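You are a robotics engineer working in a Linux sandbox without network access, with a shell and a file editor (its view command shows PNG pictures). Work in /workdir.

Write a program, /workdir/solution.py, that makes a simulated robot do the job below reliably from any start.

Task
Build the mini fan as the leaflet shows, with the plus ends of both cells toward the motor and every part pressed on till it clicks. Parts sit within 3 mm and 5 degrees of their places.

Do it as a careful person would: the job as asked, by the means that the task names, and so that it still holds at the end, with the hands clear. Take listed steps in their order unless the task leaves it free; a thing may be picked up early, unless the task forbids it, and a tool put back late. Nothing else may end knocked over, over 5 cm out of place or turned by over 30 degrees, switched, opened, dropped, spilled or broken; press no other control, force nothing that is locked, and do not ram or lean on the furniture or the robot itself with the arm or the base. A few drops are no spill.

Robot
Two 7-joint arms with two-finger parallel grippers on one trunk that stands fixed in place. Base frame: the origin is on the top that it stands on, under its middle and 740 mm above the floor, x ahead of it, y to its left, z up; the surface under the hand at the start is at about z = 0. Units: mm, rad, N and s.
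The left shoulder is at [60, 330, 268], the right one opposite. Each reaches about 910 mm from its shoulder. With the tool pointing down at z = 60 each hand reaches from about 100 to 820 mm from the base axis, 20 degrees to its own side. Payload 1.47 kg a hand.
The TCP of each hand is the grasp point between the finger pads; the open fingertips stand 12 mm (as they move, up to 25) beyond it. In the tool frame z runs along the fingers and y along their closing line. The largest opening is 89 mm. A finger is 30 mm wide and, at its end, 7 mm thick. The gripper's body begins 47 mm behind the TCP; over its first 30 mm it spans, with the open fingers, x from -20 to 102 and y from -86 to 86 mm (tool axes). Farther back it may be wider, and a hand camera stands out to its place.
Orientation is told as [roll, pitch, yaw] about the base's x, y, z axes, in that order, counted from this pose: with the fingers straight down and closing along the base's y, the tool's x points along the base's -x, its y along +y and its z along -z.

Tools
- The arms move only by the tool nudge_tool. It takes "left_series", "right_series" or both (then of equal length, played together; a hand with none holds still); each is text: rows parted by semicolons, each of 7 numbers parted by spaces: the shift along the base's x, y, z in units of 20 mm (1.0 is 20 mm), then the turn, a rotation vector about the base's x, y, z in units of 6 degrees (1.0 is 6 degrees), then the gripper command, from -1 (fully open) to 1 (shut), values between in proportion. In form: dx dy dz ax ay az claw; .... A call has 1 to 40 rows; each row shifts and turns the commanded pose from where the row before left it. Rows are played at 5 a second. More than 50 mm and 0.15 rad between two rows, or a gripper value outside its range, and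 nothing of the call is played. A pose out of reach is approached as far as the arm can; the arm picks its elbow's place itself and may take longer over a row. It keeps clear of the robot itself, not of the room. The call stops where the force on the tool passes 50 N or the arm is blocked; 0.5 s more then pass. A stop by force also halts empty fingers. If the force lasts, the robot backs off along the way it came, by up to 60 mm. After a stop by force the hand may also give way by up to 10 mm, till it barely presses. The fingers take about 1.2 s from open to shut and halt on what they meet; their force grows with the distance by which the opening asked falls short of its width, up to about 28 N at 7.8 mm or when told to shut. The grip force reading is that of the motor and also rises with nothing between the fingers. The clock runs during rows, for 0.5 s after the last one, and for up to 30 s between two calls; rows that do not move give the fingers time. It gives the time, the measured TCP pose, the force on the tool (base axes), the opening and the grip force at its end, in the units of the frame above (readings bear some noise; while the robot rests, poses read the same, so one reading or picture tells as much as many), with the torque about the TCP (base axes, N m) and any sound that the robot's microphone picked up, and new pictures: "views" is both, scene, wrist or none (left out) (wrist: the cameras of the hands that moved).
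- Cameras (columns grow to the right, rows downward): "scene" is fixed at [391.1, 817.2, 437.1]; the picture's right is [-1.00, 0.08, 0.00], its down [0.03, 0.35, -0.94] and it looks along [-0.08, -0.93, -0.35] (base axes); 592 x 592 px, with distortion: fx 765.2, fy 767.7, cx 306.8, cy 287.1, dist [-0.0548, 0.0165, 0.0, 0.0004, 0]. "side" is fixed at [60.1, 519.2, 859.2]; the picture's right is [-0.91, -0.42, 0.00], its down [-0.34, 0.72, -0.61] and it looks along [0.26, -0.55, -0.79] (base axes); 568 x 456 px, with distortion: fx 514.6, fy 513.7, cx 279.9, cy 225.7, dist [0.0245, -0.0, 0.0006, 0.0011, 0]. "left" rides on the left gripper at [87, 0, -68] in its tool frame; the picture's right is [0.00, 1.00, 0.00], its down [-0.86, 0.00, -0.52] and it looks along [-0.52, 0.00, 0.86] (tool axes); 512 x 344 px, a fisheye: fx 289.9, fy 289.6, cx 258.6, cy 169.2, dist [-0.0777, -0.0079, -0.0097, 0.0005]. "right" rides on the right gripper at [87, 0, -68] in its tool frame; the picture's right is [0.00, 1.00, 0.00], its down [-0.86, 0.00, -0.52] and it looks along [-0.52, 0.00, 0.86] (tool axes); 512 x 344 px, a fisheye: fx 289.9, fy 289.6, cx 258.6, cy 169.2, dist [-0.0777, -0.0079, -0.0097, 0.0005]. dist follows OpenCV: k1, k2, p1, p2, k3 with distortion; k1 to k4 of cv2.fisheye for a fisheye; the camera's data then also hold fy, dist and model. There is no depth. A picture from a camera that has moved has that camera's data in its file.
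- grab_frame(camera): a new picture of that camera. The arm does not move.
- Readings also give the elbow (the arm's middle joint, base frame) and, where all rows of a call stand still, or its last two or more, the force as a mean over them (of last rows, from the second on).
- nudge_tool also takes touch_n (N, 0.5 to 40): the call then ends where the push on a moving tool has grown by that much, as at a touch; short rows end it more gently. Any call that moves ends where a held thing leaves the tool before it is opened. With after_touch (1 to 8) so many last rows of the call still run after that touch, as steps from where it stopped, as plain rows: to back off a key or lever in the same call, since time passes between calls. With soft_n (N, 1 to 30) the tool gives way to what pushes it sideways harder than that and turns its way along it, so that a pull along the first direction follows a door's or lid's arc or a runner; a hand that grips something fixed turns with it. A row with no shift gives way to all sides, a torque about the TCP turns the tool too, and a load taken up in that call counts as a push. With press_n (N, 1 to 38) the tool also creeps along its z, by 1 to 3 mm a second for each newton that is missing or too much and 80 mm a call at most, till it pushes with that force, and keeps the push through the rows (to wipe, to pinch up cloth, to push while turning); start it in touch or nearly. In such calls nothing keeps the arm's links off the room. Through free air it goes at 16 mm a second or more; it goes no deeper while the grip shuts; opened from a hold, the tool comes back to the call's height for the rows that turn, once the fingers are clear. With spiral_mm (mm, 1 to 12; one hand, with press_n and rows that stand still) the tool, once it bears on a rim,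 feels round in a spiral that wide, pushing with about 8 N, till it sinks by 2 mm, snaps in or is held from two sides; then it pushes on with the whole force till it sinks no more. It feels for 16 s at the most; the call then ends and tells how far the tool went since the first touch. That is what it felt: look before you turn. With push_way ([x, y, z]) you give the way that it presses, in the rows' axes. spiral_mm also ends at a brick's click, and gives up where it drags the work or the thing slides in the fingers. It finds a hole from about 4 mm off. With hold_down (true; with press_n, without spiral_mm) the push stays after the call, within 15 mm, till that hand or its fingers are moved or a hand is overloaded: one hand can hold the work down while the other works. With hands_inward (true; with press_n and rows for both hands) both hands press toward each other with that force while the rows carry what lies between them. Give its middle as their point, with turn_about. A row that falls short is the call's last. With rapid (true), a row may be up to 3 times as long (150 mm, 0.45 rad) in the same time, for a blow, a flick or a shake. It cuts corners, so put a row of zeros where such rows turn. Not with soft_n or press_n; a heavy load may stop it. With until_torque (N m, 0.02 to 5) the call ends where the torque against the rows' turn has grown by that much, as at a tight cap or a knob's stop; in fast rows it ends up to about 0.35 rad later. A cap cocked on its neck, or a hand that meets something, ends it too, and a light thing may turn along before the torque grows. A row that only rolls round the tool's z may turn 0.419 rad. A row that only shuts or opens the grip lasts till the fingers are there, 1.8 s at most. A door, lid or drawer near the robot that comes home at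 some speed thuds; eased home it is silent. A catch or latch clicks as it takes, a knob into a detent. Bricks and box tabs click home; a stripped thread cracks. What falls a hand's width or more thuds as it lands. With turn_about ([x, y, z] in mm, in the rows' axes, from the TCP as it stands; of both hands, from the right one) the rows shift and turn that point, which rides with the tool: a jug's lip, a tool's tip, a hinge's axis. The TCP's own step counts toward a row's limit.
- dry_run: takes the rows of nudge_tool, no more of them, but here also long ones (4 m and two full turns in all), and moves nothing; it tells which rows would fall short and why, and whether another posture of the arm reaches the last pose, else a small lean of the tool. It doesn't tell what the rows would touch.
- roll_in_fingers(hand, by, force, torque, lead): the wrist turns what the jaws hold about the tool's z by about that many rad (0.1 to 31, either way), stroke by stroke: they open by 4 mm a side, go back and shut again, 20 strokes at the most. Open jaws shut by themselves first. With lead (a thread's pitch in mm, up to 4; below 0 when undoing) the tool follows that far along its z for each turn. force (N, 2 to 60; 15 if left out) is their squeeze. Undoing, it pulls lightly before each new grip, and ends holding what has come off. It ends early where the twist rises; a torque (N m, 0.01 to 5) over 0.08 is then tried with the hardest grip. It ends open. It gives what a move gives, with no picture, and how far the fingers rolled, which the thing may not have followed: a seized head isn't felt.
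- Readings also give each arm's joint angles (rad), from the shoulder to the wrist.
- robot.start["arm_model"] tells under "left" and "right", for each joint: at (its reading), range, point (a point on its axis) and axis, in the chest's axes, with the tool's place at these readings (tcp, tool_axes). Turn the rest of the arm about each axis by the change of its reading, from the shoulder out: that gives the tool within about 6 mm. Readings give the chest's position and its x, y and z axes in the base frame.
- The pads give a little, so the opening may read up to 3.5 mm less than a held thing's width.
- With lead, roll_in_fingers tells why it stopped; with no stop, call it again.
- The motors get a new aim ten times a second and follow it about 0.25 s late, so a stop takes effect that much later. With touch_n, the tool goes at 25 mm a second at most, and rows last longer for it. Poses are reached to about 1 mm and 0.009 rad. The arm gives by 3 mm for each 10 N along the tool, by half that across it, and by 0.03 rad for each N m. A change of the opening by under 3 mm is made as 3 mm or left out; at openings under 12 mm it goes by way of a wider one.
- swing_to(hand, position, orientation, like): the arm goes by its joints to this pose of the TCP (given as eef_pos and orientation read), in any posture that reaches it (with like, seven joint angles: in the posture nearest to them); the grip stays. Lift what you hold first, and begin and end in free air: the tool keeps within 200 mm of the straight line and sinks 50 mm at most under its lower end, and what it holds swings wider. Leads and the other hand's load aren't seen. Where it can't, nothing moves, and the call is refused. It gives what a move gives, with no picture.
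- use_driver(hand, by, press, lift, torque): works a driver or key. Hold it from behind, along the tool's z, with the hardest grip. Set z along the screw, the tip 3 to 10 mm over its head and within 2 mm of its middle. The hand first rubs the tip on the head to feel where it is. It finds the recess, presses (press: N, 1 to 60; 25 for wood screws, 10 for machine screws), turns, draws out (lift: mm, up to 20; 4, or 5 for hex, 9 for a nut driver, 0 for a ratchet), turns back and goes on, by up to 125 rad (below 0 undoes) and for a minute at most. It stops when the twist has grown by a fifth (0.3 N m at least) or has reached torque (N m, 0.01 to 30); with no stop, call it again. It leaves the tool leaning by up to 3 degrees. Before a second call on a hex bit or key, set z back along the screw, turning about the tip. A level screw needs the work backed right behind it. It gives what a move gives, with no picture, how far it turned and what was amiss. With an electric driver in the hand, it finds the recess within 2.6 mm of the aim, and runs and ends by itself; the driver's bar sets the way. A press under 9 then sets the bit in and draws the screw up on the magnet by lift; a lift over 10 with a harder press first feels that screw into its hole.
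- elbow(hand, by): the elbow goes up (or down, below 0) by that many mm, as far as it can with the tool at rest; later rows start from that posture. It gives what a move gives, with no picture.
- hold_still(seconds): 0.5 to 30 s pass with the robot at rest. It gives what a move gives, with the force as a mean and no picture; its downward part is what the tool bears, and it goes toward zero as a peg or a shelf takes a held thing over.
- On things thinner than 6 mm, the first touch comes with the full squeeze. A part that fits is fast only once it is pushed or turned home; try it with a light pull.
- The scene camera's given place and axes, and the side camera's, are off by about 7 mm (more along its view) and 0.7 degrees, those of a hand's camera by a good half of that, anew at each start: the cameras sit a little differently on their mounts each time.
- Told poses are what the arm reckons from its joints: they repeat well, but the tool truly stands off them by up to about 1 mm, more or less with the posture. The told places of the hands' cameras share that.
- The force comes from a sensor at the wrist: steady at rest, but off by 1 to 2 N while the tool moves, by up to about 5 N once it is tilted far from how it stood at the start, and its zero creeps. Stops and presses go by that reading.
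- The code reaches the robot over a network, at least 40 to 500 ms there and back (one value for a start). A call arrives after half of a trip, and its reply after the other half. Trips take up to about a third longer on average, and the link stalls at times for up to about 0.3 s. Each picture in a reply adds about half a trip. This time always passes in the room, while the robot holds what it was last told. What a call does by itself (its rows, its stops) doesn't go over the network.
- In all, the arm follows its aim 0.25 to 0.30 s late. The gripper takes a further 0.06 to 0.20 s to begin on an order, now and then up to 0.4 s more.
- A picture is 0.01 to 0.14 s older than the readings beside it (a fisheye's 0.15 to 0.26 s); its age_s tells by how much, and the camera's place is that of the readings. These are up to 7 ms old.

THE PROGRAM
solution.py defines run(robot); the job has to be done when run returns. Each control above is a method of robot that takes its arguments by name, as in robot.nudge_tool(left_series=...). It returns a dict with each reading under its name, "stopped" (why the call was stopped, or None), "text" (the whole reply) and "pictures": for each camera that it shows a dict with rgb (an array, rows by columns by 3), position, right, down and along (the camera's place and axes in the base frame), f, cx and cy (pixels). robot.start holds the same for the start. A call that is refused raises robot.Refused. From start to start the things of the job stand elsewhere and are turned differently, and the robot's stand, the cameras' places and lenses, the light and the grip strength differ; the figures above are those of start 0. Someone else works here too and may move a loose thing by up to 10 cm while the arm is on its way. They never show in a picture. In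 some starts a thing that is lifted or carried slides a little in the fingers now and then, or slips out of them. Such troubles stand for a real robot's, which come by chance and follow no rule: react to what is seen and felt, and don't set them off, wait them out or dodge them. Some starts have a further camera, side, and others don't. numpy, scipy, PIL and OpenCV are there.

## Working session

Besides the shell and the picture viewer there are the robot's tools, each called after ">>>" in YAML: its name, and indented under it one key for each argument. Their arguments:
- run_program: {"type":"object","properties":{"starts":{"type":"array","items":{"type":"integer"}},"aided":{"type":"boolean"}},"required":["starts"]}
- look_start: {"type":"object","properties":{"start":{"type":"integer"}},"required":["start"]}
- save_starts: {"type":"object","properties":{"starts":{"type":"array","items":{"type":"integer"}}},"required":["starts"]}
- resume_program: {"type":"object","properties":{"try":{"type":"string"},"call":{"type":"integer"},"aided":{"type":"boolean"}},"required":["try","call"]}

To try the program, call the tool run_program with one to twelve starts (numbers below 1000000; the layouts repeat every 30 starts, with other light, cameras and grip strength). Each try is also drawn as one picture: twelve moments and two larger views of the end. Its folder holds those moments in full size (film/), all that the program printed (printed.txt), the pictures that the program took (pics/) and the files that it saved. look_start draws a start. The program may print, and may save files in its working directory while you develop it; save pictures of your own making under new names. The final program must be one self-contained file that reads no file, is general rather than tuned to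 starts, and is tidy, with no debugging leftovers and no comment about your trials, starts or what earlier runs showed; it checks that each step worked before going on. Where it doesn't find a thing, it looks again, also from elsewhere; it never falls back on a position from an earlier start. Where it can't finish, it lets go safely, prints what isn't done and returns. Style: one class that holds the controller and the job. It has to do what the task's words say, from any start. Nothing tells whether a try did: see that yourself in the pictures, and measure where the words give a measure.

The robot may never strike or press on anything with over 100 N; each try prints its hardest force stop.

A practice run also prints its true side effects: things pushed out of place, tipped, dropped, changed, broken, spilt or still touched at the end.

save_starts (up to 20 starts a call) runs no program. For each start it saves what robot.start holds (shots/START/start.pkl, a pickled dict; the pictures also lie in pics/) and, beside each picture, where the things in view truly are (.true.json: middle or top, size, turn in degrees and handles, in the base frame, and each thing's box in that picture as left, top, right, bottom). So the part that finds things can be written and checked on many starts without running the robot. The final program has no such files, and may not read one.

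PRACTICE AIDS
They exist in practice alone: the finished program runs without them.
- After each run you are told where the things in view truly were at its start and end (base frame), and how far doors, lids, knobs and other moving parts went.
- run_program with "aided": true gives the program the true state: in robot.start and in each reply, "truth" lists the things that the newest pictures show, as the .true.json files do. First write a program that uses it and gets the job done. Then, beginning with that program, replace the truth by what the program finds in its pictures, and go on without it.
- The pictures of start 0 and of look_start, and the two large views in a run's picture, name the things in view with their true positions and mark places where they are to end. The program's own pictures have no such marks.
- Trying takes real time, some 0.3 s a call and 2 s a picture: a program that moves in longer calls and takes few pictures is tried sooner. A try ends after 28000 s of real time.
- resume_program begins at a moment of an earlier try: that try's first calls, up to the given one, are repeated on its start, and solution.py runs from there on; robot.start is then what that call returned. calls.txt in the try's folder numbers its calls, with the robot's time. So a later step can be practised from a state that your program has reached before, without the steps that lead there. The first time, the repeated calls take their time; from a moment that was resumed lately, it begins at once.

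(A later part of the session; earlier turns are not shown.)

```bash
cd /workdir; sed -n 1,420p dev/main.py
```

```text
"""Builds the mini fan: motor, dish, propeller, cage, two cells and the cover go onto the stick.

Poses are 4 x 4 matrices in the base frame, in mm.  A hand's pose has its origin at the TCP, z up the
fingers, y along their closing line and x the way its camera looks.  The stick's pose has its origin
on the board under the middle of the cell holder and x toward the motor.  A part's pose has the
stick's axes once the part is home.
"""
import math
import re
from itertools import product
from types import SimpleNamespace as Record

import cv2
import numpy as np
from scipy.optimize import least_squares
from scipy.spatial.transform import Rotation

UP = np.array([0.0, 0.0, 1.0])


def frame(position=(0, 0, 0), turn=(0, 0, 0)):
    pose = np.eye(4)
    pose[:3, :3], pose[:3, 3] = Rotation.from_rotvec(turn).as_matrix(), position
    return pose


def spin(angle):
    return frame(turn=angle * UP)


def placed(pose, points):
    return np.asarray(points, float) @ pose[:3, :3].T + pose[:3, 3]


def wrap(angle):
    return (angle + math.pi) % math.tau - math.pi


def heading(pose):
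    """How far a pose is turned about the vertical, whatever its lean."""
    return math.atan2(pose[1, 0] - pose[0, 1], pose[0, 0] + pose[1, 1])


def tilt(pose):
    return math.acos(min(pose[2, 2], 1))


def shortest_turn(start, end):
    """The rotation vector that takes one unit vector to another."""
    axis = np.cross(start, end)
    return axis * math.atan2(np.linalg.norm(axis), start @ end) / max(np.linalg.norm(axis), 1e-9)


def rings(*levels, flats=99):
    """Points on level circles, each given as (radius, height), cut off by two flats."""
    angle = np.linspace(0, math.tau, 48, endpoint=False)
    return np.vstack([np.c_[r * np.cos(angle), np.clip(r * np.sin(angle), -flats, flats), np.full(48, z)]
                      for r, z in levels])


def corners(x, y, *heights):
    return np.array([[i * x, j * y, z] for z in heights for i, j in ((1, 1), (-1, 1), (-1, -1), (1, -1))], float)


def grid(xs, ys, z):
    return np.array([[x, y, z] for x in xs for y in ys], float)


def kind_of_part(name, width, turns=(0, 180), **traits):
    usual = dict(grips=[(turn, width) for turn in turns], asides=[0], rests=[0], falls=[],
                 free=None, lid=None, spokes=None)
    return Record(name=name, width=width, **{**usual, **traits})


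def add_fall(part, x, z, origin, second=0, **traits):
    """Notes a way in which a part may lie after a fall, with its x, its z and its origin so.

    It is described like a part of its own.  The hand that takes it over does so at x = second.
    """
    upright = np.eye(4)
    upright[:3] = np.c_[x, np.cross(z, x), z, origin]
    shapes = [(kind, colour, placed(upright, points)) for kind, colour, points in part.shapes]
    usual = dict(vars(part), shapes=shapes, rests=[0], lid=None, falls=[])
    part.falls.append(Record(upright=upright, second=second, **{**usual, **traits}))


# How far a fit may move a part, along and about its own axes.
LEVEL = (3, 3, 0.05, 0.002, 0.002, 0.1)
LOOSE = (10, 10, 10, 0.4, 0.4, 0.4)
SEATED = (1, 1, 2, 0.05, 0.1, 0.1)
HELD_BY_FLATS = (3, 0.5, 3, 0.004, 0.15, 0.004)
HELD_BY_RIM = (3, 2, 3, 0.04, 0.15, 0.15)

# The parts, in the leaflet's order.
#   shapes: convex pieces of one colour: a solid's outline, a rib or a seam within it, a flat face or hole
#   blob: height, length and breadth of the first shape seen from above
#   lid: points on the closed top of a part whose outline is the same when it is upside down
#   rests: heights of the origin when the part lies level;  free: the axis that it is round about
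#   spokes: the number of its spokes or blades, with the radius and height of a circle through them
#   grips: turns of the hand (degrees) with the width between the fingers;  asides: how far off the middle
#   tips, slack: the fingertips' height over the origin, and the part's play, when it is held
#   seat: its place on the stick;  entry: how far above that it first touches
#   guided: below this height it keeps its way by itself;  gentle: the most that it is pushed with till then
#   top, thumb: the height and the opening at which the fingertips press it home
ROUND = dict(turns=range(0, 360, 15), slack=HELD_BY_RIM)
CELL = dict(shapes=[("solid", "blue", rings((7, -25), (7, 14))[:, ::-1]),
                    ("solid", "grey", rings((7, 14), (7, 23.8))[:, ::-1]),
                    ("seam", "blue", rings((7, 14))[np.arange(7, -8, -1), ::-1])],
            blob=(7, 42, 15), rests=[7], free=0, width=14, tips=-3.5, slack=HELD_BY_FLATS,
            grips=[(0, 14), (180, 14), (90, 50), (270, 50)], asides=range(-24, 25, 3),
            entry=14, guided=7.5, gentle=3.5, top=7, thumb=0)
PARTS = MOTOR, DISH, PROPELLER, CAGE, _, _, COVER = [
    kind_of_part("motor", seat=(115.5, -8, 3),
                 shapes=[("face", "grey", rings((10, 24), flats=7.2)),
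                         ("solid", "warm", rings((9.9, 0), (9.9, 3), flats=7.7))],
                 blob=(24, 20, 15), width=15, tips=17, slack=HELD_BY_FLATS,
                 grips=[(0, 15), (180, 15), (90, 20), (270, 20)], asides=range(-10, 11, 5),
                 entry=13, guided=5, gentle=11, top=24.6, thumb=8),
    kind_of_part("dish", seat=(115.5, -8, 16),
                 shapes=[("solid", "pink", rings((29, 0), (29, 7.4), (25.7, 11.6))),
                         ("hole", "pink", corners(9.8, 7.75, 2.8)),
                         ("rib", "pink", corners(1.25, 4.5, 0, 2.8) + [0, 17, 0]),
                         ("rib", "pink", corners(1.25, 4.5, 0, 2.8) - [0, 17, 0])],
                 blob=(6, 60, 58), width=58, tips=2.5, **ROUND,
                 entry=12, guided=5, gentle=7, top=11.6, thumb=48),
    kind_of_part("propeller", seat=(115.5, -8, 30),
                 shapes=[("solid", "teal", rings((22.9, 0.8), (22.9, 7)))], lid=grid(range(-2, 3), range(-2, 3), 10),
                 blob=(12, 47, 45), rests=[0, 10], free=2, spokes=(5, 16, 4), width=46, tips=1.8, **ROUND,
                 entry=7, guided=3.3, gentle=7, top=11, thumb=0),
    kind_of_part("cage", seat=(115.5, -8, 24),
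                 shapes=[("solid", "warm", rings((29.7, 0), (29.7, 6), (29.6, 16), (20.6, 21.8)))],
                 blob=(10, 64, 60), free=2, spokes=(16, 14, 22), width=59, tips=2.5, **ROUND,
                 entry=5, guided=2.8, gentle=7, top=22, thumb=0),
    kind_of_part("first cell", seat=(28, 0, 19.3), **CELL),
    kind_of_part("second cell", seat=(-28, 0, 19.3), **CELL),
    kind_of_part("cover", seat=(0, 0, 9.9),
                 shapes=[("solid", "warm", corners(59.3, 13.05, 0, 18.8))],
                 lid=grid(range(-56, 57, 4), (-10, 0, 10), 18.8),
                 blob=(10, 122, 31), width=26, tips=6.2, slack=HELD_BY_FLATS, asides=range(-45, 46, 15),
                 entry=16, guided=3.3, gentle=6, top=19.6, thumb=0),
]
for can_roll, cap_roll, rest in (-0.5, -0.5, 10), (0, 0, 10), (0.5, 0.5, 10), (0, math.pi / 2, 7.7):
    can = placed(frame([18.5, 0, 0], [can_roll, 0, 0]), corners(9.5, 7.2, 6.8))
    cap = placed(frame(turn=[cap_roll, 0, 0]), rings((10, 4), (10, 9), flats=7.7)[:, ::-1])
    add_fall(MOTOR, (0, 1, 0), (1, 0, 0), (4, 0, 0), shapes=[("face", "grey", can), ("solid", "warm", cap)],
             rests=[rest], free=0, width=18, grips=[(0, 18), (180, 17)], asides=range(0, 31, 6), tips=-5)
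for round_part in DISH, PROPELLER, CAGE:
    add_fall(round_part, (0, -1, 0), (0, 0, -1), (0, 0, round_part.top))
add_fall(COVER, (1, 0, 0), (0, 0, -1), (0, 0, 18.8), second=-42)
add_fall(COVER, (-1, 0, 0), (0, 1, 0), (0, -10, 13.05), second=-42, width=20, grips=[(0, 20), (180, 20)],
         shapes=[("solid", "warm", corners(59.3, 10, 0, 26.1))])
SIGNS = np.array([[x, 0, 11.5] for x in (38.2, 17.87, -17.87, -38.2)])  # + and - in the cell holder
STICK = Record(middle=34, length=225, breadth=42, height=26, head=46)  # with its cradle; head: the finished guard
BOARD_THICKNESS = 25
TRUNK_FRONT = 70
POST_CLEARANCE = 140  # what an upright hand keeps from the trunk's post, which stands at the origin
CAMERA = (-87, 0, 68)  # in the hand's frame
FULL_OPENING = 88.7
OVERVIEWS = [(270, 60, 0), (270, 220, 0), (300, -80, 0), (420, 60, 0), (330, 60, math.pi)]  # x, y to the side, turn
MAP = np.stack(np.meshgrid(np.arange(-110., 580), np.arange(-520., 520), indexing="ij"), -1)  # 1 mm a cell


class FanBuilder:
    def __init__(self, robot):
        self.robot = robot
        self.reading = robot.start
        self.arms = [Record(name=name, side=side, shoulder=np.array([60.0, 330 * side]), claw=-1, parked=False,
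                            mount=np.zeros(6), floor=BOARD_THICKNESS, stick=None, glare=0)
                     for name, side in (("left", 1), ("right", -1))]
        self.sounds = []
        self.done = []
        self.askew = []
        self.held = None
        self.attempt = 0
        self.board = np.zeros(MAP.shape[:2], np.uint8)
        self.bumps = np.zeros(MAP.shape[:2])
        self.wide_view = None
        self.near_views = []

    # ------------------------------------------------------------------ moving

    def read(self, name):
        return np.array(self.reading[f"{self.arm.name}_{name}"], float)

    @property
    def pose(self):
        return frame(self.read("eef_pos"), Rotation.from_euler("xyz", self.read("orientation")).as_rotvec())

    def call(self, control, **arguments):
        """Works a control, and keeps the readings and the sounds of its reply."""
        reply = getattr(self.robot, control)(**arguments)
        if "left_eef_pos" in reply:
            self.reading = reply
        for line in reply["text"].splitlines():
            if line.startswith("heard"):
                self.sounds += re.findall("snap|pop", line)
        return reply

    def clicked(self):
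        return self.sounds.count("snap") > self.sounds.count("pop")

    @staticmethod
    def fingertip(opening):
        """How far the fingertips stand beyond the TCP."""
        return math.sqrt(55 ** 2 - (opening / 2 - 8.9) ** 2) - 30

    def bearing(self, point):
        """The way from the shoulder to a point, counted toward the other arm."""
        x, y = point[:2] - self.arm.shoulder
        return math.atan2(-self.arm.side * y, x)

    def wrist(self, pose):
        """The last joint's angle at this pose, with the elbow straight up."""
        return wrap(self.bearing(pose[:3, 3]) - math.pi + self.arm.side * heading(pose))

    def rows(self, start, end, step=30, turn_step=0.13):
        """Rows for a straight way between two poses, turning the way round that the wrist allows."""
        turn = wrap(heading(end) - heading(start))
        if abs(turn) > 0.3:
            drift = self.bearing(end[:3, 3]) - self.bearing(start[:3, 3])
            wrist = self.read("joint angles")[6] + drift + self.arm.side * turn
            if abs(wrist) > math.pi:
                turn -= self.arm.side * math.copysign(math.tau, wrist)
        lean, last = (Rotation.from_matrix((spin(-heading(p)) @ p)[:3, :3]).as_rotvec() for p in (start, end))
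        shift = end[:3, 3] - start[:3, 3]
        count = 1 + int(max(np.linalg.norm(shift) / step, (abs(turn) + np.linalg.norm(last - lean)) / turn_step))
        t = np.linspace(0, 1, count + 1)[:, None]
        way = Rotation.from_rotvec((heading(start) + t * turn) * UP) * Rotation.from_rotvec(lean + t * (last - lean))
        return [np.r_[shift / count, turn] for turn in (way[1:] * way[:-1].inv()).as_rotvec()]

    def series(self, rows):
        units = np.array([20] * 3 + [math.radians(6)] * 3)
        text = ";".join(" ".join(f"{value:.5f}" for value in (*(row / units), self.arm.claw)) for row in rows)
        return {f"{self.arm.name}_series": text}

    def play(self, rows, **options):
        """Plays rows; False if they were stopped."""
        for first in range(0, len(rows), 40):
            if self.call("nudge_tool", **self.series(rows[first:first + 40]), **options)["stopped"]:
                return False
        return True

    def shift(self, by):
        return self.play([np.r_[by, 0, 0, 0]])

    def move(self, target, step=30, **options):
        """Goes straight to a pose and comes to rest; False if a touch or the loss of the load cut it short."""
        for _ in range(2):
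            if self.play(self.rows(self.pose, target, step) + [np.zeros(6)] * 2, **options):
                return True
            if options or self.held:
                return False
        raise RuntimeError(f"the {self.arm.name} arm is blocked")

    def land(self, target):
        """Eases the hand to a pose and takes out what error is left; False if a touch stopped it well short."""
        unhindered = self.move(target, step=10, touch_n=6)
        for _ in range(2 * unhindered):
            error = target[:3, 3] - self.pose[:3, 3]
            if np.abs(error).max() < 0.5 or np.linalg.norm(error) > 4:
                break
            self.shift(error)
        return np.linalg.norm(target[:3, 3] - self.pose[:3, 3]) < 3.5

    def rise(self, height, step=20):
        """Goes straight up until the TCP is at least this far over the board."""
        lack = self.arm.floor + height - self.pose[2, 3]
        return lack < 1 or self.move(frame(lack * UP) @ self.pose, step)

    def grip(self, opening):
        self.arm.claw = max(1 - 2 * opening / FULL_OPENING, -1)
        self.shift(np.zeros(3))

    def in_reach(self, *poses):
        rows = [row for start, end in zip((self.pose, *poses), poses) for row in self.rows(start, end, 60, 0.6)]
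        return "fall short" not in self.call("dry_run", **self.series(rows))["text"]

    def posture(self, pose):
        """The joint angles, roughly, that put the hand at a pose with the elbow straight up."""
        wrist, sideways = placed(pose, 250 * UP), 1 - pose[2, 2]
        bearing, elbow = self.bearing(wrist), 2.3 + 0.3 * sideways
        shoulder = (np.linalg.norm(wrist[:2] - self.arm.shoulder) - 450) / 280 + 0.6 * sideways
        forearm = Rotation.from_euler("ZY", [-self.arm.side * bearing, min(shoulder + elbow - math.pi, -0.3)])
        roll, bend, twist = (forearm.inv() * Rotation.from_matrix(pose[:3, :3])).as_euler("ZYZ")
        return [bearing, shoulder, 0, elbow, self.arm.side * roll, bend, wrap(self.arm.side * twist - math.pi)]

    def swing(self, target):
        """Takes the hand to a pose high over the board by the joints; the elbow stays up, clear of the walls."""
        self.rise(135)
        if self.pose[0, 3] < TRUNK_FRONT:
            self.move(self.stand([TRUNK_FRONT + 80, self.pose[1, 3]], 135, heading(self.pose)))
        orientation = Rotation.from_matrix(target[:3, :3]).as_euler("xyz")
        try:
            reply = self.call("swing_to", hand=self.arm.name, position=target[:3, 3].tolist(),
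                              orientation=orientation.tolist(), like=self.posture(target))
        except self.robot.Refused:
            self.move(target)
        else:
            if reply["stopped"] and not self.held:
                raise RuntimeError(f"the {self.arm.name} arm is blocked")

    def stand(self, xy, height, yaw):
        """An upright pose over a place, kept clear of the arm's own column."""
        out = np.asarray(xy[:2], float) - self.arm.shoulder
        out *= max(1, 235 / np.linalg.norm(out))
        return frame([*(self.arm.shoulder + out), self.arm.floor + height], yaw * UP)

    def park(self):
        """Goes up, clear of the leaflet, and out to the side."""
        if self.arm.parked:
            return
        self.rise(110)
        high = self.pose
        high[0, 3], high[2, 3] = min(high[0, 3], 400), max(high[2, 3], 345)
        self.move(high, step=45)
        self.swing(frame([290, 480 * self.arm.side, 345], self.arm.side * math.pi / 2 * UP))
        self.arm.parked = True

    def use(self, arm):
        if arm is not self.arm:
            self.park()
        self.arm = arm
        if arm.parked:
            arm.parked = False
            self.overview()

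    # ------------------------------------------------------------------ seeing

    def look(self):
        self.call("hold_still", seconds=0.5)
        return self.view_of(self.call("grab_frame", camera=self.arm.name)["pictures"][self.arm.name])

    def view_of(self, picture):
        """A picture with its camera and its colours, which are balanced on the green of the board."""
        rgb = picture["rgb"].astype(np.float32)
        soft = cv2.GaussianBlur(rgb, (0, 0), 0.8) + 8
        r, g, b = np.moveaxis(soft, 2, 0)
        clipped = (g > 252) & (r < g - 12) & (b < r)  # the board, where it is too bright for the camera
        g[clipped] = np.maximum(g, 1.62 * np.sqrt(r * b))[clipped]
        red, blue = np.log(r / g), np.log(b / g)
        green = (red < -0.2) & (blue < -0.15) & (g > 60)
        light = soft.max(2) / 165
        if green.mean() > 0.02:
            red -= np.median(red[green]) + 0.45
            blue -= np.median(blue[green]) + 0.52
            light *= 165 / np.median(g[green])
        tint, hue = np.hypot(red, blue), np.degrees(np.arctan2(blue, red))

        def sector(low, high, least):
            return (hue > low) & (hue < high) & (tint > least)

        def strong(image, share):
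            return image > share * cv2.dilate(image, np.ones((15, 15)))

        masks = dict(board=sector(-143, -120, 0.25) | clipped, teal=sector(-180, -144, 0.3),
                     pink=sector(5, 50, 0.25) | sector(5, 70, 0.12) & (r > 252),
                     warm=sector(-100, -25, 0.45) & (light > 0.28),
                     blue=sector(95, 170, 0.25) & strong(b - r, 0.25),
                     grey=strong(light * (tint < 0.17), 0.56) & (light > 0.42))
        told = np.eye(4)
        told[:3] = np.c_[picture["right"], picture["down"], picture["along"], picture["position"]]
        view = Record(rgb=rgb, masks={name: mask.astype(np.float32) for name, mask in masks.items()},
                      glare=clipped.sum() / (masks["board"].sum() + 1),
                      told=told, arm=self.arm, hand=self.pose, dist=picture["dist"],
                      f=np.array([picture["f"], picture["fy"]]), centre=np.array([picture["cx"], picture["cy"]]))
        for part in self.done:  # a fitted part counts neither for nor against another of its colour
            _, colour, points = part.shapes[0]
            hull = cv2.convexHull(self.project(view, placed(self.seat(part), 1.1 * points)).astype(np.int32))
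            cv2.polylines(cv2.fillConvexPoly(view.masks[colour], hull, 0.5), [hull], True, 0.5, thickness=7)
        return view

    @staticmethod
    def camera(view):
        return view.told @ frame(view.arm.mount[:3], view.arm.mount[3:])

    def project(self, view, points):
        seen = placed(np.linalg.inv(self.camera(view)), points)
        radius = np.maximum(np.hypot(seen[..., 0], seen[..., 1]), 1e-9)
        angle = np.arctan2(radius, seen[..., 2])
        bent = np.where(angle < 1.05, angle * np.polyval([*view.dist[::-1], 1], angle ** 2), 9)
        return view.centre + view.f * seen[..., :2] * (bent / radius)[..., None]

    @staticmethod
    def in_view(view, pixels):
        return ((pixels > 5) & (pixels < np.array(view.rgb.shape[1::-1]) - 6)).all(1)

    @staticmethod
    def sample(image, pixels):
        return cv2.remap(image, pixels.astype(np.float32), None, cv2.INTER_LINEAR)

    def plan(self, view, image, height):
        """An image of a view laid out on the map, for things at this height over the board."""
        points = np.dstack([MAP, np.full(MAP.shape[:2], view.arm.floor + height)])
        return self.sample(image, self.project(view, points))

    @staticmethod
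    def blobs(mask):
        """Middle, length, breadth and heading of each patch on the map."""
        for contour in cv2.findContours(mask.astype(np.uint8), cv2.RETR_EXTERNAL, cv2.CHAIN_APPROX_SIMPLE)[0]:
            box = cv2.boxPoints(cv2.minAreaRect(contour))[:, ::-1] + MAP[0, 0]
            short, long = sorted((box[1] - box[0], box[2] - box[1]), key=np.linalg.norm)
            yield Record(xy=box.mean(0), length=np.linalg.norm(long) + 1, breadth=np.linalg.norm(short) + 1,
                         yaw=math.atan2(long[1], long[0]))

    @staticmethod
    def on_map(image, points):
        cell = np.clip(np.rint(np.asarray(points)[..., :2] - MAP[0, 0]), 0, np.array(image.shape) - 1).astype(int)
        return image[cell[..., 0], cell[..., 1]]

    def bare(self, views):
        """The places on the map where the board is bare, by the first view that shows them."""
        seen = np.zeros(MAP.shape[:2])
        for view in views:
            seen = np.where(seen > 0.99, seen, self.plan(view, 1 + view.masks["board"], 0))
        return cv2.morphologyEx(cv2.medianBlur((seen > 1.5).astype(np.uint8), 3), cv2.MORPH_OPEN, np.ones((7, 7)))

    def room(self, views):
        """For each place on the map, how far round it the board is bare."""
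        return cv2.distanceTransform(self.bare(views), cv2.DIST_L2, 3)
```

```bash
cd /workdir; sed -n 420,780p dev/main.py
```

```text
        return cv2.distanceTransform(self.bare(views), cv2.DIST_L2, 3)

    def free_spot(self, views, near, radius):
        cost = np.linalg.norm(MAP - near[:2], axis=2) + 50 * np.maximum(radius - self.room(views), 0)
        cost += 5 * np.maximum(np.abs(np.linalg.norm(MAP - self.arm.shoulder, axis=2) - 420) - 170, 0)
        return MAP[np.unravel_index(cost.argmin(), cost.shape)]

    def overview(self, number=0):
        x, y, yaw = OVERVIEWS[number]
        self.swing(frame([x, y * self.arm.side, 300], yaw * UP))
        self.grip(FULL_OPENING)
        self.wide_view = self.look()

    # ------------------------------------------------------------------ the stick and the cameras

    def sight_stick(self, view):
        """The stick's rough pose: the long thing on the board, with its white switch toward the motor."""
        contours = cv2.findContours(self.bare([view]), cv2.RETR_EXTERNAL, cv2.CHAIN_APPROX_SIMPLE)[0]
        if not contours:
            return None
        hull = cv2.convexHull(max(contours, key=cv2.contourArea))
        board = cv2.fillConvexPoly(np.zeros_like(self.board), hull, 1)
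        cv2.fillConvexPoly(self.board, cv2.convexHull(cv2.findNonZero(self.board | board)), 1)
        things = cv2.erode(board, np.ones((9, 9))) & (self.plan(view, view.masks["board"], 8) < 0.5)
        white = cv2.blur(self.plan(view, view.masks["grey"] * view.rgb.mean(2), 14), (9, 9))
        for blob in self.blobs(cv2.morphologyEx(things, cv2.MORPH_OPEN, np.ones((5, 5)))):
            if abs(blob.length - STICK.length) < 30 and abs(blob.breadth - STICK.breadth) < 20:
                poses = [frame([*blob.xy, self.arm.floor], yaw * UP) @ frame([-STICK.middle, 0, 0])
                         for yaw in (blob.yaw, blob.yaw + math.pi)]
                switch = [[x, y, 0] for x in range(67, 88, 2) for y in (-4, 0, 4)]
                return max(poses, key=lambda pose: self.on_map(white, placed(pose, switch)).max())
        return None

    def signs(self, view, reach):
        """The signs of the cell holder that a view shows, as (view, sign, pixel), sought this far round."""
        signs = SIGNS[2 * sum(part.free == 0 for part in self.done):]
        if not len(signs):
            return []
        scale = 3
        half = np.array([reach + 48, reach + 12]) * scale
        cells = np.stack(np.indices(2 * half + 1), -1)

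        def pixels(cells):
            points = np.concatenate([(cells - half) / scale, np.full_like(cells[..., :1], SIGNS[0, 2], float)], -1)
            return self.project(view, placed(self.arm.stick, points))

        image = self.sample(view.rgb.mean(2), pixels(cells))
        disc = cv2.getStructuringElement(cv2.MORPH_ELLIPSE, (6 * scale + 1,) * 2)
        spots = cv2.morphologyEx(cv2.GaussianBlur(image, (0, 0), 1), cv2.MORPH_TOPHAT, disc)
        spots = cv2.GaussianBlur(spots, (0, 0), 1.3 * scale) - cv2.GaussianBlur(spots, (0, 0), 3 * scale)
        spots = cv2.dilate(np.sqrt(np.maximum(spots, 0)), np.ones((5, 5)))
        n, matches = reach * scale, []
        for angle in np.radians(np.linspace(-reach, reach, 11) / 4):
            pattern = np.rint(placed(spin(angle), signs)[:, :2] * scale).astype(int) + half
            score = sum(spots[i - n:i + n + 1, j - n:j + n + 1] for i, j in pattern)
            matches.append((score.max(), pattern + np.unravel_index(score.argmax(), score.shape) - n))
        found = []
        for sign, middle in zip(signs, max(matches, key=lambda match: match[0])[1]):
            for _ in range(4):
                distance = np.linalg.norm(cells - middle, axis=2) / scale
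                inner, rim = distance <= 4, (distance > 4) & (distance < 5.2)
                slope = np.dstack([cells - middle, np.ones(image.shape)])
                rest = image - slope @ np.linalg.lstsq(slope[rim], image[rim], rcond=None)[0]
                peak = rest[inner].max()
                weight = np.maximum(rest[inner] - 0.3 * peak, 1e-9)
                middle = weight @ cells[inner] / weight.sum()
            if peak > max(20, 6 * rest[rim].std()):
                found.append((view, sign, pixels(middle)))
        return found

    def adjust(self, signs, stick_play, mount_play):
        """Moves the stick, and the camera on its mount, until the signs lie where they were seen."""
        arm, stick, mount = self.arm, self.arm.stick, self.arm.mount
        play = np.r_[stick_play * np.array([1, 1, 0.01]), mount_play * np.array([1, 1, 1.5, 0.002, 0.002, 0.002])]

        def errors(change):
            x, y, yaw, *rest = change * play
            arm.stick, arm.mount = stick @ frame([x, y, 0], yaw * UP), mount + rest
            misses = [self.project(view, placed(arm.stick, sign)) - pixel for view, sign, pixel in signs]
            return np.r_[np.ravel(misses) / 0.3, change]

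        misses = errors(least_squares(errors, np.zeros(9), loss="soft_l1").x)[:-9] * 0.3
        return np.linalg.norm(misses.reshape(-1, 2), axis=1)

    def touch(self, xy):
        """The height at which the fingertips meet something at a place; None if they don't."""
        opening, yaw, height = 30, self.arm.side * math.pi / 2, None
        self.swing(self.stand(xy, 135, yaw))
        self.grip(opening)
        self.move(self.stand(xy, self.fingertip(opening) + 30, yaw))
        self.move(self.stand(xy, self.fingertip(opening) + 6, yaw), step=4, touch_n=5)
        self.shift(2 * UP)
        idle = self.read("contact_force")
        for _ in range(25):
            self.shift(-1.2 * UP)
            if self.read("contact_force")[2] - idle[2] > 3:
                height = self.pose[2, 3] - self.fingertip(opening)
                break
        self.rise(100)
        self.grip(FULL_OPENING)
        return height

    def feel_board(self, near):
        """Takes the board's height from a touch, once a look has shown that nothing else lay under the hand."""
        views = [self.wide_view]
        for _ in range(5):
            spot = self.free_spot(views, near, 45)
            height = self.touch(spot)
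            views.insert(0, self.look())
            if height is not None and self.on_map(self.room(views), spot) > 34:
                self.arm.floor = height
                return
        raise RuntimeError("the board was not felt")

    def calibrate(self):
        """Finds the board's height, the stick and the camera's place on the hand."""
        arm = self.arm
        for number in range(len(OVERVIEWS)):
            if number:
                self.overview(number)
            arm.stick, arm.glare = self.sight_stick(self.wide_view), self.wide_view.glare
            if arm.stick is None:
                continue
            self.feel_board(placed(arm.stick, [-40 * arm.side, 70, 0]))
            arm.stick[2, 3] = arm.floor
            signs = []
            for turn, ahead, height in ((90, 40, 95), (180, 55, 90), (180, 15, 47), (90, 20, 47),
                                        (0, 15, 47), (0, 55, 90)):
                pose = arm.stick @ spin(math.pi / 2 + arm.side * math.radians(turn)) @ frame([ahead, 0, height])
                self.move(pose, step=45)
                signs += self.signs(self.look(), 18 if len(signs) < 7 else 8)
                if signs:
                    stick, arm.mount = arm.stick, np.zeros(6)
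                    misses = self.adjust(signs, 20, 4)
            if signs and np.sum(misses < 1) >= 15:
                self.adjust([sign for sign, miss in zip(signs, misses) if miss < 1.5], 20, 4)
                return
            arm.mount = np.zeros(6)
        raise RuntimeError("the stick was not found")

    def inspect(self, part):
        """Looks at the stick near a part's seat, and follows it where it has shifted in its cradle."""
        self.rise(100)
        self.grip(FULL_OPENING)
        self.move(self.stand(placed(self.arm.stick, [0.55 * part.seat[0], 0, 0]), 105, self.arm.side * math.pi / 2))
        view, before = self.look(), self.arm.stick
        signs = self.signs(view, 3)
        if len(signs) > 1 and self.adjust(signs, 0.6, 0).max() > 1.5:
            self.arm.stick = before
        return view

    # ------------------------------------------------------------------ finding parts

    def outline(self, view, shapes, pose):
        """For each shape: its colour, points on its visible edge, their pixels and their outward directions."""
        local = np.linalg.inv(self.camera(view)) @ pose

        def straight(points):
            seen = placed(local, points)
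            return (seen[:, :2] / np.maximum(seen[:, 2:], 1) * view.f).astype(np.float32)

        whole = cv2.convexHull(straight(np.vstack([points for _, _, points in shapes])))
        for kind, colour, points in shapes:
            if kind in ("face", "hole") and local[:3, 2] @ local[:3, 3] > 0:
                continue
            hull = cv2.convexHull(straight(points), returnPoints=False)[:, 0]
            loop = points if kind == "seam" else points[np.r_[hull, hull[0]]]
            run = np.r_[0, np.cumsum(np.linalg.norm(np.diff(straight(loop), axis=0), axis=1))]
            at = np.linspace(0, run[-1], int(np.clip(run[-1] / 3, 24, 120)), endpoint=False)
            edge, onward = (np.stack([np.interp(s, run, values) for values in loop.T], 1) for s in (at, at + 0.1))
            pixels = self.project(view, placed(pose, edge))
            along = self.project(view, placed(pose, onward)) - pixels
            outward = along[:, ::-1] * [1, -1] / np.maximum(np.linalg.norm(along, axis=1), 1e-9)[:, None]
            keep = self.in_view(view, pixels)
            if kind == "solid":
                keep &= [cv2.pointPolygonTest(whole, point, True) < 0.7 for point in straight(edge).tolist()]
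            if keep.any():
                yield (kind, colour), edge[keep], pixels[keep], outward[keep] * (-1 if kind == "hole" else 1)

    def edges(self, view, colour, pixels, outward, reach):
        """How many pixels outward of each point its colour ends, and whether it does so clearly."""
        steps = np.arange(-reach - 3, reach + 3.1, 0.5)
        lines = pixels[:, None] + outward[:, None] * steps[:, None]
        inside, n = self.sample(view.masks[colour], lines), len(steps) - 12
        drop = sum(inside[:, 6 - k:6 - k + n] - inside[:, 6 + k:6 + k + n] for k in (1, 2, 3, 4)) / 4
        best, each = np.argmax(drop - 0.25 * np.abs(steps[6:-6]) / reach, axis=1), np.arange(len(pixels))
        across = self.sample(view.rgb, lines)[each[:, None], best[:, None] + np.arange(1, 12)]
        own = across[:, :4].mean(1) + 1
        change = own - across[:, -2:].mean(1)
        change -= 0.93 * own * ((change * own).sum(1) / (own * own).sum(1))[:, None]  # shading is no edge
        slope = np.maximum(np.einsum("nkc,nc->nk", -np.diff(across, axis=1), change), 0) ** 2 + 1e-6
        return steps[best + 6] + slope @ np.arange(-2.25, 2.3, 0.5) / slope.sum(1), drop[each, best] > 0.5

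    def fit(self, part, views, start, spread, reaches=(7, 5, 3, 3)):
        """The pose near a start at which a part's outline lies on the edges, and the share of it that does."""
        spread, change = np.array(spread, float), np.zeros(6)
        if part.free is not None:
            spread[3 + part.free] = 0.001
        prior, probes = np.diag(spread ** -2), np.array([0.1] * 3 + [0.002] * 3)

        def moved(by):
            return start @ frame(by[:3], by[3:])

        for reach in reaches:
            found, nearby = [], [moved(change + probe) for probe in np.diag(probes)]
            for view in views:
                for (kind, colour), edge, pixels, outward in self.outline(view, part.shapes, moved(change)):
                    shifts = self.project(view, np.stack([placed(pose, edge) for pose in nearby])) - pixels
                    found.append(((shifts * outward).sum(2).T / probes, np.full(len(edge), kind + colour),
                                  *self.edges(view, colour, pixels, outward, reach)))
            if not found:
                return start, 0
            slopes, shape, offset, clear = map(np.concatenate, zip(*found))
            miss = offset
            for _ in range(6):
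                weighted = slopes.T * (clear * 4 / (reach ** 2 + 25 * miss ** 2))
                step = np.linalg.solve(weighted @ slopes + prior, weighted @ offset - prior @ change)
                miss = offset - slopes @ step
            change += step
        good = clear & (np.abs(miss) < 1.4)
        names = {kind + colour for kind, colour, _ in part.shapes}
        return moved(change), sum(good[shape == name].mean() for name in set(shape)) / len(names)

    def seat(self, part):
        return self.arm.stick @ frame(part.seat)

    def surface(self, xy):
        """The height of the board, or of the table beside it."""
        return self.arm.floor - BOARD_THICKNESS * (self.on_map(self.board, xy) == 0)

    def far_edge(self):
        return MAP[self.board > 0][:, 0].max()

    def single_out(self, mask, blob, length, breadth):
        """Where one part lies in a patch that two touching parts have made."""
        places = MAP[mask & (np.linalg.norm(MAP - blob.xy, axis=2) < blob.length / 2)]
        body = grid(np.linspace(-0.45, 0.45, 9) * length, np.linspace(-0.3, 0.3, 3) * breadth, 0)
        options = []
        for yaw in np.radians(range(0, 180, 10)):
            inner, outer = (self.on_map(mask, places[:, None] + placed(spin(yaw), points)[:, :2]).mean(1)
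                            for points in (body, body * [1.4, 2.4, 1]))
            score = inner - 0.5 * outer
            options.append(Record(score=score.max(), xy=places[score.argmax()], yaw=yaw, length=length,
                                  breadth=breadth))
        return max(options, key=lambda option: option.score)

    def sight(self, part, view):
        """Patches in a view that may be the part; first the likeliest, or a cell that lies on the holder."""
        height, length, breadth = part.blob
        height += self.surface(MAP) - self.arm.floor
        colour, twins = part.shapes[0][1], part.free == 0
        mask = self.plan(view, view.masks[colour], height) > 0.51
        mask &= MAP[..., 0] < self.far_edge() + 45  # the leaflet's pictures stand behind the board
        if colour == "grey":
            mask &= cv2.dilate(self.plan(view, view.masks["blue"], height), np.ones((25, 25))) < 0.5
        ranked = []
        for blob in self.blobs(cv2.morphologyEx(mask.astype(np.uint8), cv2.MORPH_OPEN, np.ones((2, 2)))):
            if twins and 1.6 < blob.length * blob.breadth / length / breadth < 6:
                blob = self.single_out(mask, blob, length, breadth)
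            misfit = abs(math.log(blob.length / length)) + abs(math.log(blob.breadth / breadth))
            if misfit < 0.95:
                rank = misfit + self.over_stick(blob.xy) * (-1 if twins else 1)
                ranked.append((rank + 2 * (self.surface(blob.xy) < self.arm.floor), blob))
        return [blob for _, blob in sorted(ranked, key=lambda entry: entry[0])]

    def over_stick(self, xy):
        x, y = (xy - self.arm.stick[:2, 3]) @ self.arm.stick[:2, :2]
        return abs(x - STICK.middle) < STICK.length / 2 and abs(y) < STICK.breadth / 2 + 5

    def settle(self, part, views, start, floor):
        """Fits a part from a rough pose, level on its floor where that fits nearly as well."""
        pose, share = self.fit(part, views, start, LOOSE, (20, 14, 10, 7, 5, 3, 3))
        ahead = heading(self.arm.stick)
        if part.free == 2:
            pose = frame(pose[:3, 3], shortest_turn(UP, pose[:3, 2])) @ spin(ahead)
        elif part.free == 0:
            pose = frame(pose[:3, 3], heading(pose) * UP) @ frame(turn=[0, -math.asin(pose[2, 0]), 0])
        elif abs(part.shapes[0][2][:, 0].mean()) < 1 and math.cos(heading(pose) - ahead) < 0:
            pose = pose @ spin(math.pi)
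        for rest in part.rests:
            if tilt(pose) < 0.25 and abs(pose[2, 3] - floor - rest) < 4.5:
                level = self.fit(part, views, frame([*pose[:2, 3], floor + rest], heading(pose) * UP), LEVEL)
                if level[1] > share - 0.15:
                    return level
        return pose, share

    def match(self, part, views, blob):
        """The pose at which a part fits the patch that shows it best, and the share of its outline that fits."""
        floor, ahead = self.surface(blob.xy), heading(self.arm.stick)
        middle = part.shapes[0][2].mean(0) * [1, 1, 0]
        if part.free == 2:
            starts = [spin(ahead)] + [spin(ahead + k * math.pi / 2) @ frame(turn=[0.45, 0, 0]) for k in range(4)]
        else:
            turns = range(0, 360 if abs(middle[0]) > 1 else 180, 180 if blob.length > 2 * blob.breadth else 30)
            starts = [spin(blob.yaw + math.radians(turn)) @ frame(-middle) for turn in turns]
        base = frame([*blob.xy, floor + part.rests[-1]])
        return max((self.settle(part, views, base @ start, floor) for start in starts),
                   key=lambda result: result[1] + 0.1 * (part.free == 0 and tilt(result[0]) < 0.001))

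    def hollow(self, part, view, pose):
        """Whether a view shows the shade of a part's inside where its closed top should be."""
        pixels = self.project(view, placed(pose, part.lid))
        light = self.sample(view.rgb.max(2), pixels[None])[0, self.in_view(view, pixels)]
        return len(light) > 0 and light.min() < 0.65 * light.max()

    def locate(self, part, views, blob):
        """The way a part lies (itself, or one of its falls) and its pose; None where no outline fits."""
        found = []
        for lie in [part] + part.falls * (self.attempt > 0):
            pose, share = self.match(lie, views, blob)
            if share < (0.35 if lie is part and self.over_stick(blob.xy) else 0.5):
                continue
            if self.attempt > 0 and lie.lid is not None and self.hollow(lie, views[0], pose):
                continue
            found.append((share + 0.1 * (lie is part) + 0.2 * (tilt(pose) < 0.001), lie, pose))
        return max(found, key=lambda result: result[0])[1:] if found else None

    def viewpoint(self, xy, height, ahead=0):
        """A pose for a close look at a place; one that lies back by the trunk is looked at from in front."""
        if xy[0] > TRUNK_FRONT and np.linalg.norm(xy) > POST_CLEARANCE:
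            return self.stand(xy + [0, ahead * self.arm.side], height, self.arm.side * math.pi / 2)
        pose = self.stand([max(xy[0], TRUNK_FRONT) + 40, xy[1]], height + 45, 0)
        x, y = xy - pose[:2, 3]
        return pose @ spin(math.atan2(y, x))

    def survey(self, part, xy):
        """Locates a part from two close views of a place."""
        self.swing(self.viewpoint(xy, 120, ahead=min(85 - part.blob[1] / 2, 55)))
        above = self.look()
        blobs = [blob for blob in self.sight(part, above) if np.linalg.norm(blob.xy - xy) < 30]
        if not blobs:
            return None
        self.move(self.viewpoint(blobs[0].xy, 75))
        self.near_views = [above, self.look()]
        return self.locate(part, self.near_views, blobs[0])

    def effort(self, arm, xy):
        """How ill an arm suits a place: by its distance, a change of hands and a dazzled camera."""
        distance = np.linalg.norm(xy - arm.shoulder)
        return distance + 80 * (arm is not self.arm) + 700 * arm.glare * (arm.glare > 0.4) + 1000 * (distance > 650)

    def change_to(self, arm, part):
        if arm is not self.arm:
            self.use(arm)
            self.swing(self.stand(arm.stick[:2, 3], 135, arm.side * math.pi / 2))
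            self.inspect(part)

    def search(self, part, arms, overviews):
        """Looks for a part from these overviews (None: the last one), and closely with the best of these arms."""
        for number in overviews:
            if number is not None:
                self.overview(number)
            for blob in self.sight(part, self.wide_view)[:1 if number is None else 3]:
                self.change_to(min(arms, key=lambda arm: self.effort(arm, blob.xy)), part)
                found = self.survey(part, blob.xy)
                if found:
                    return found
        return None

    def find(self, part):
        """How and where a part lies; where it is hard to find, each hand searches by itself."""
```

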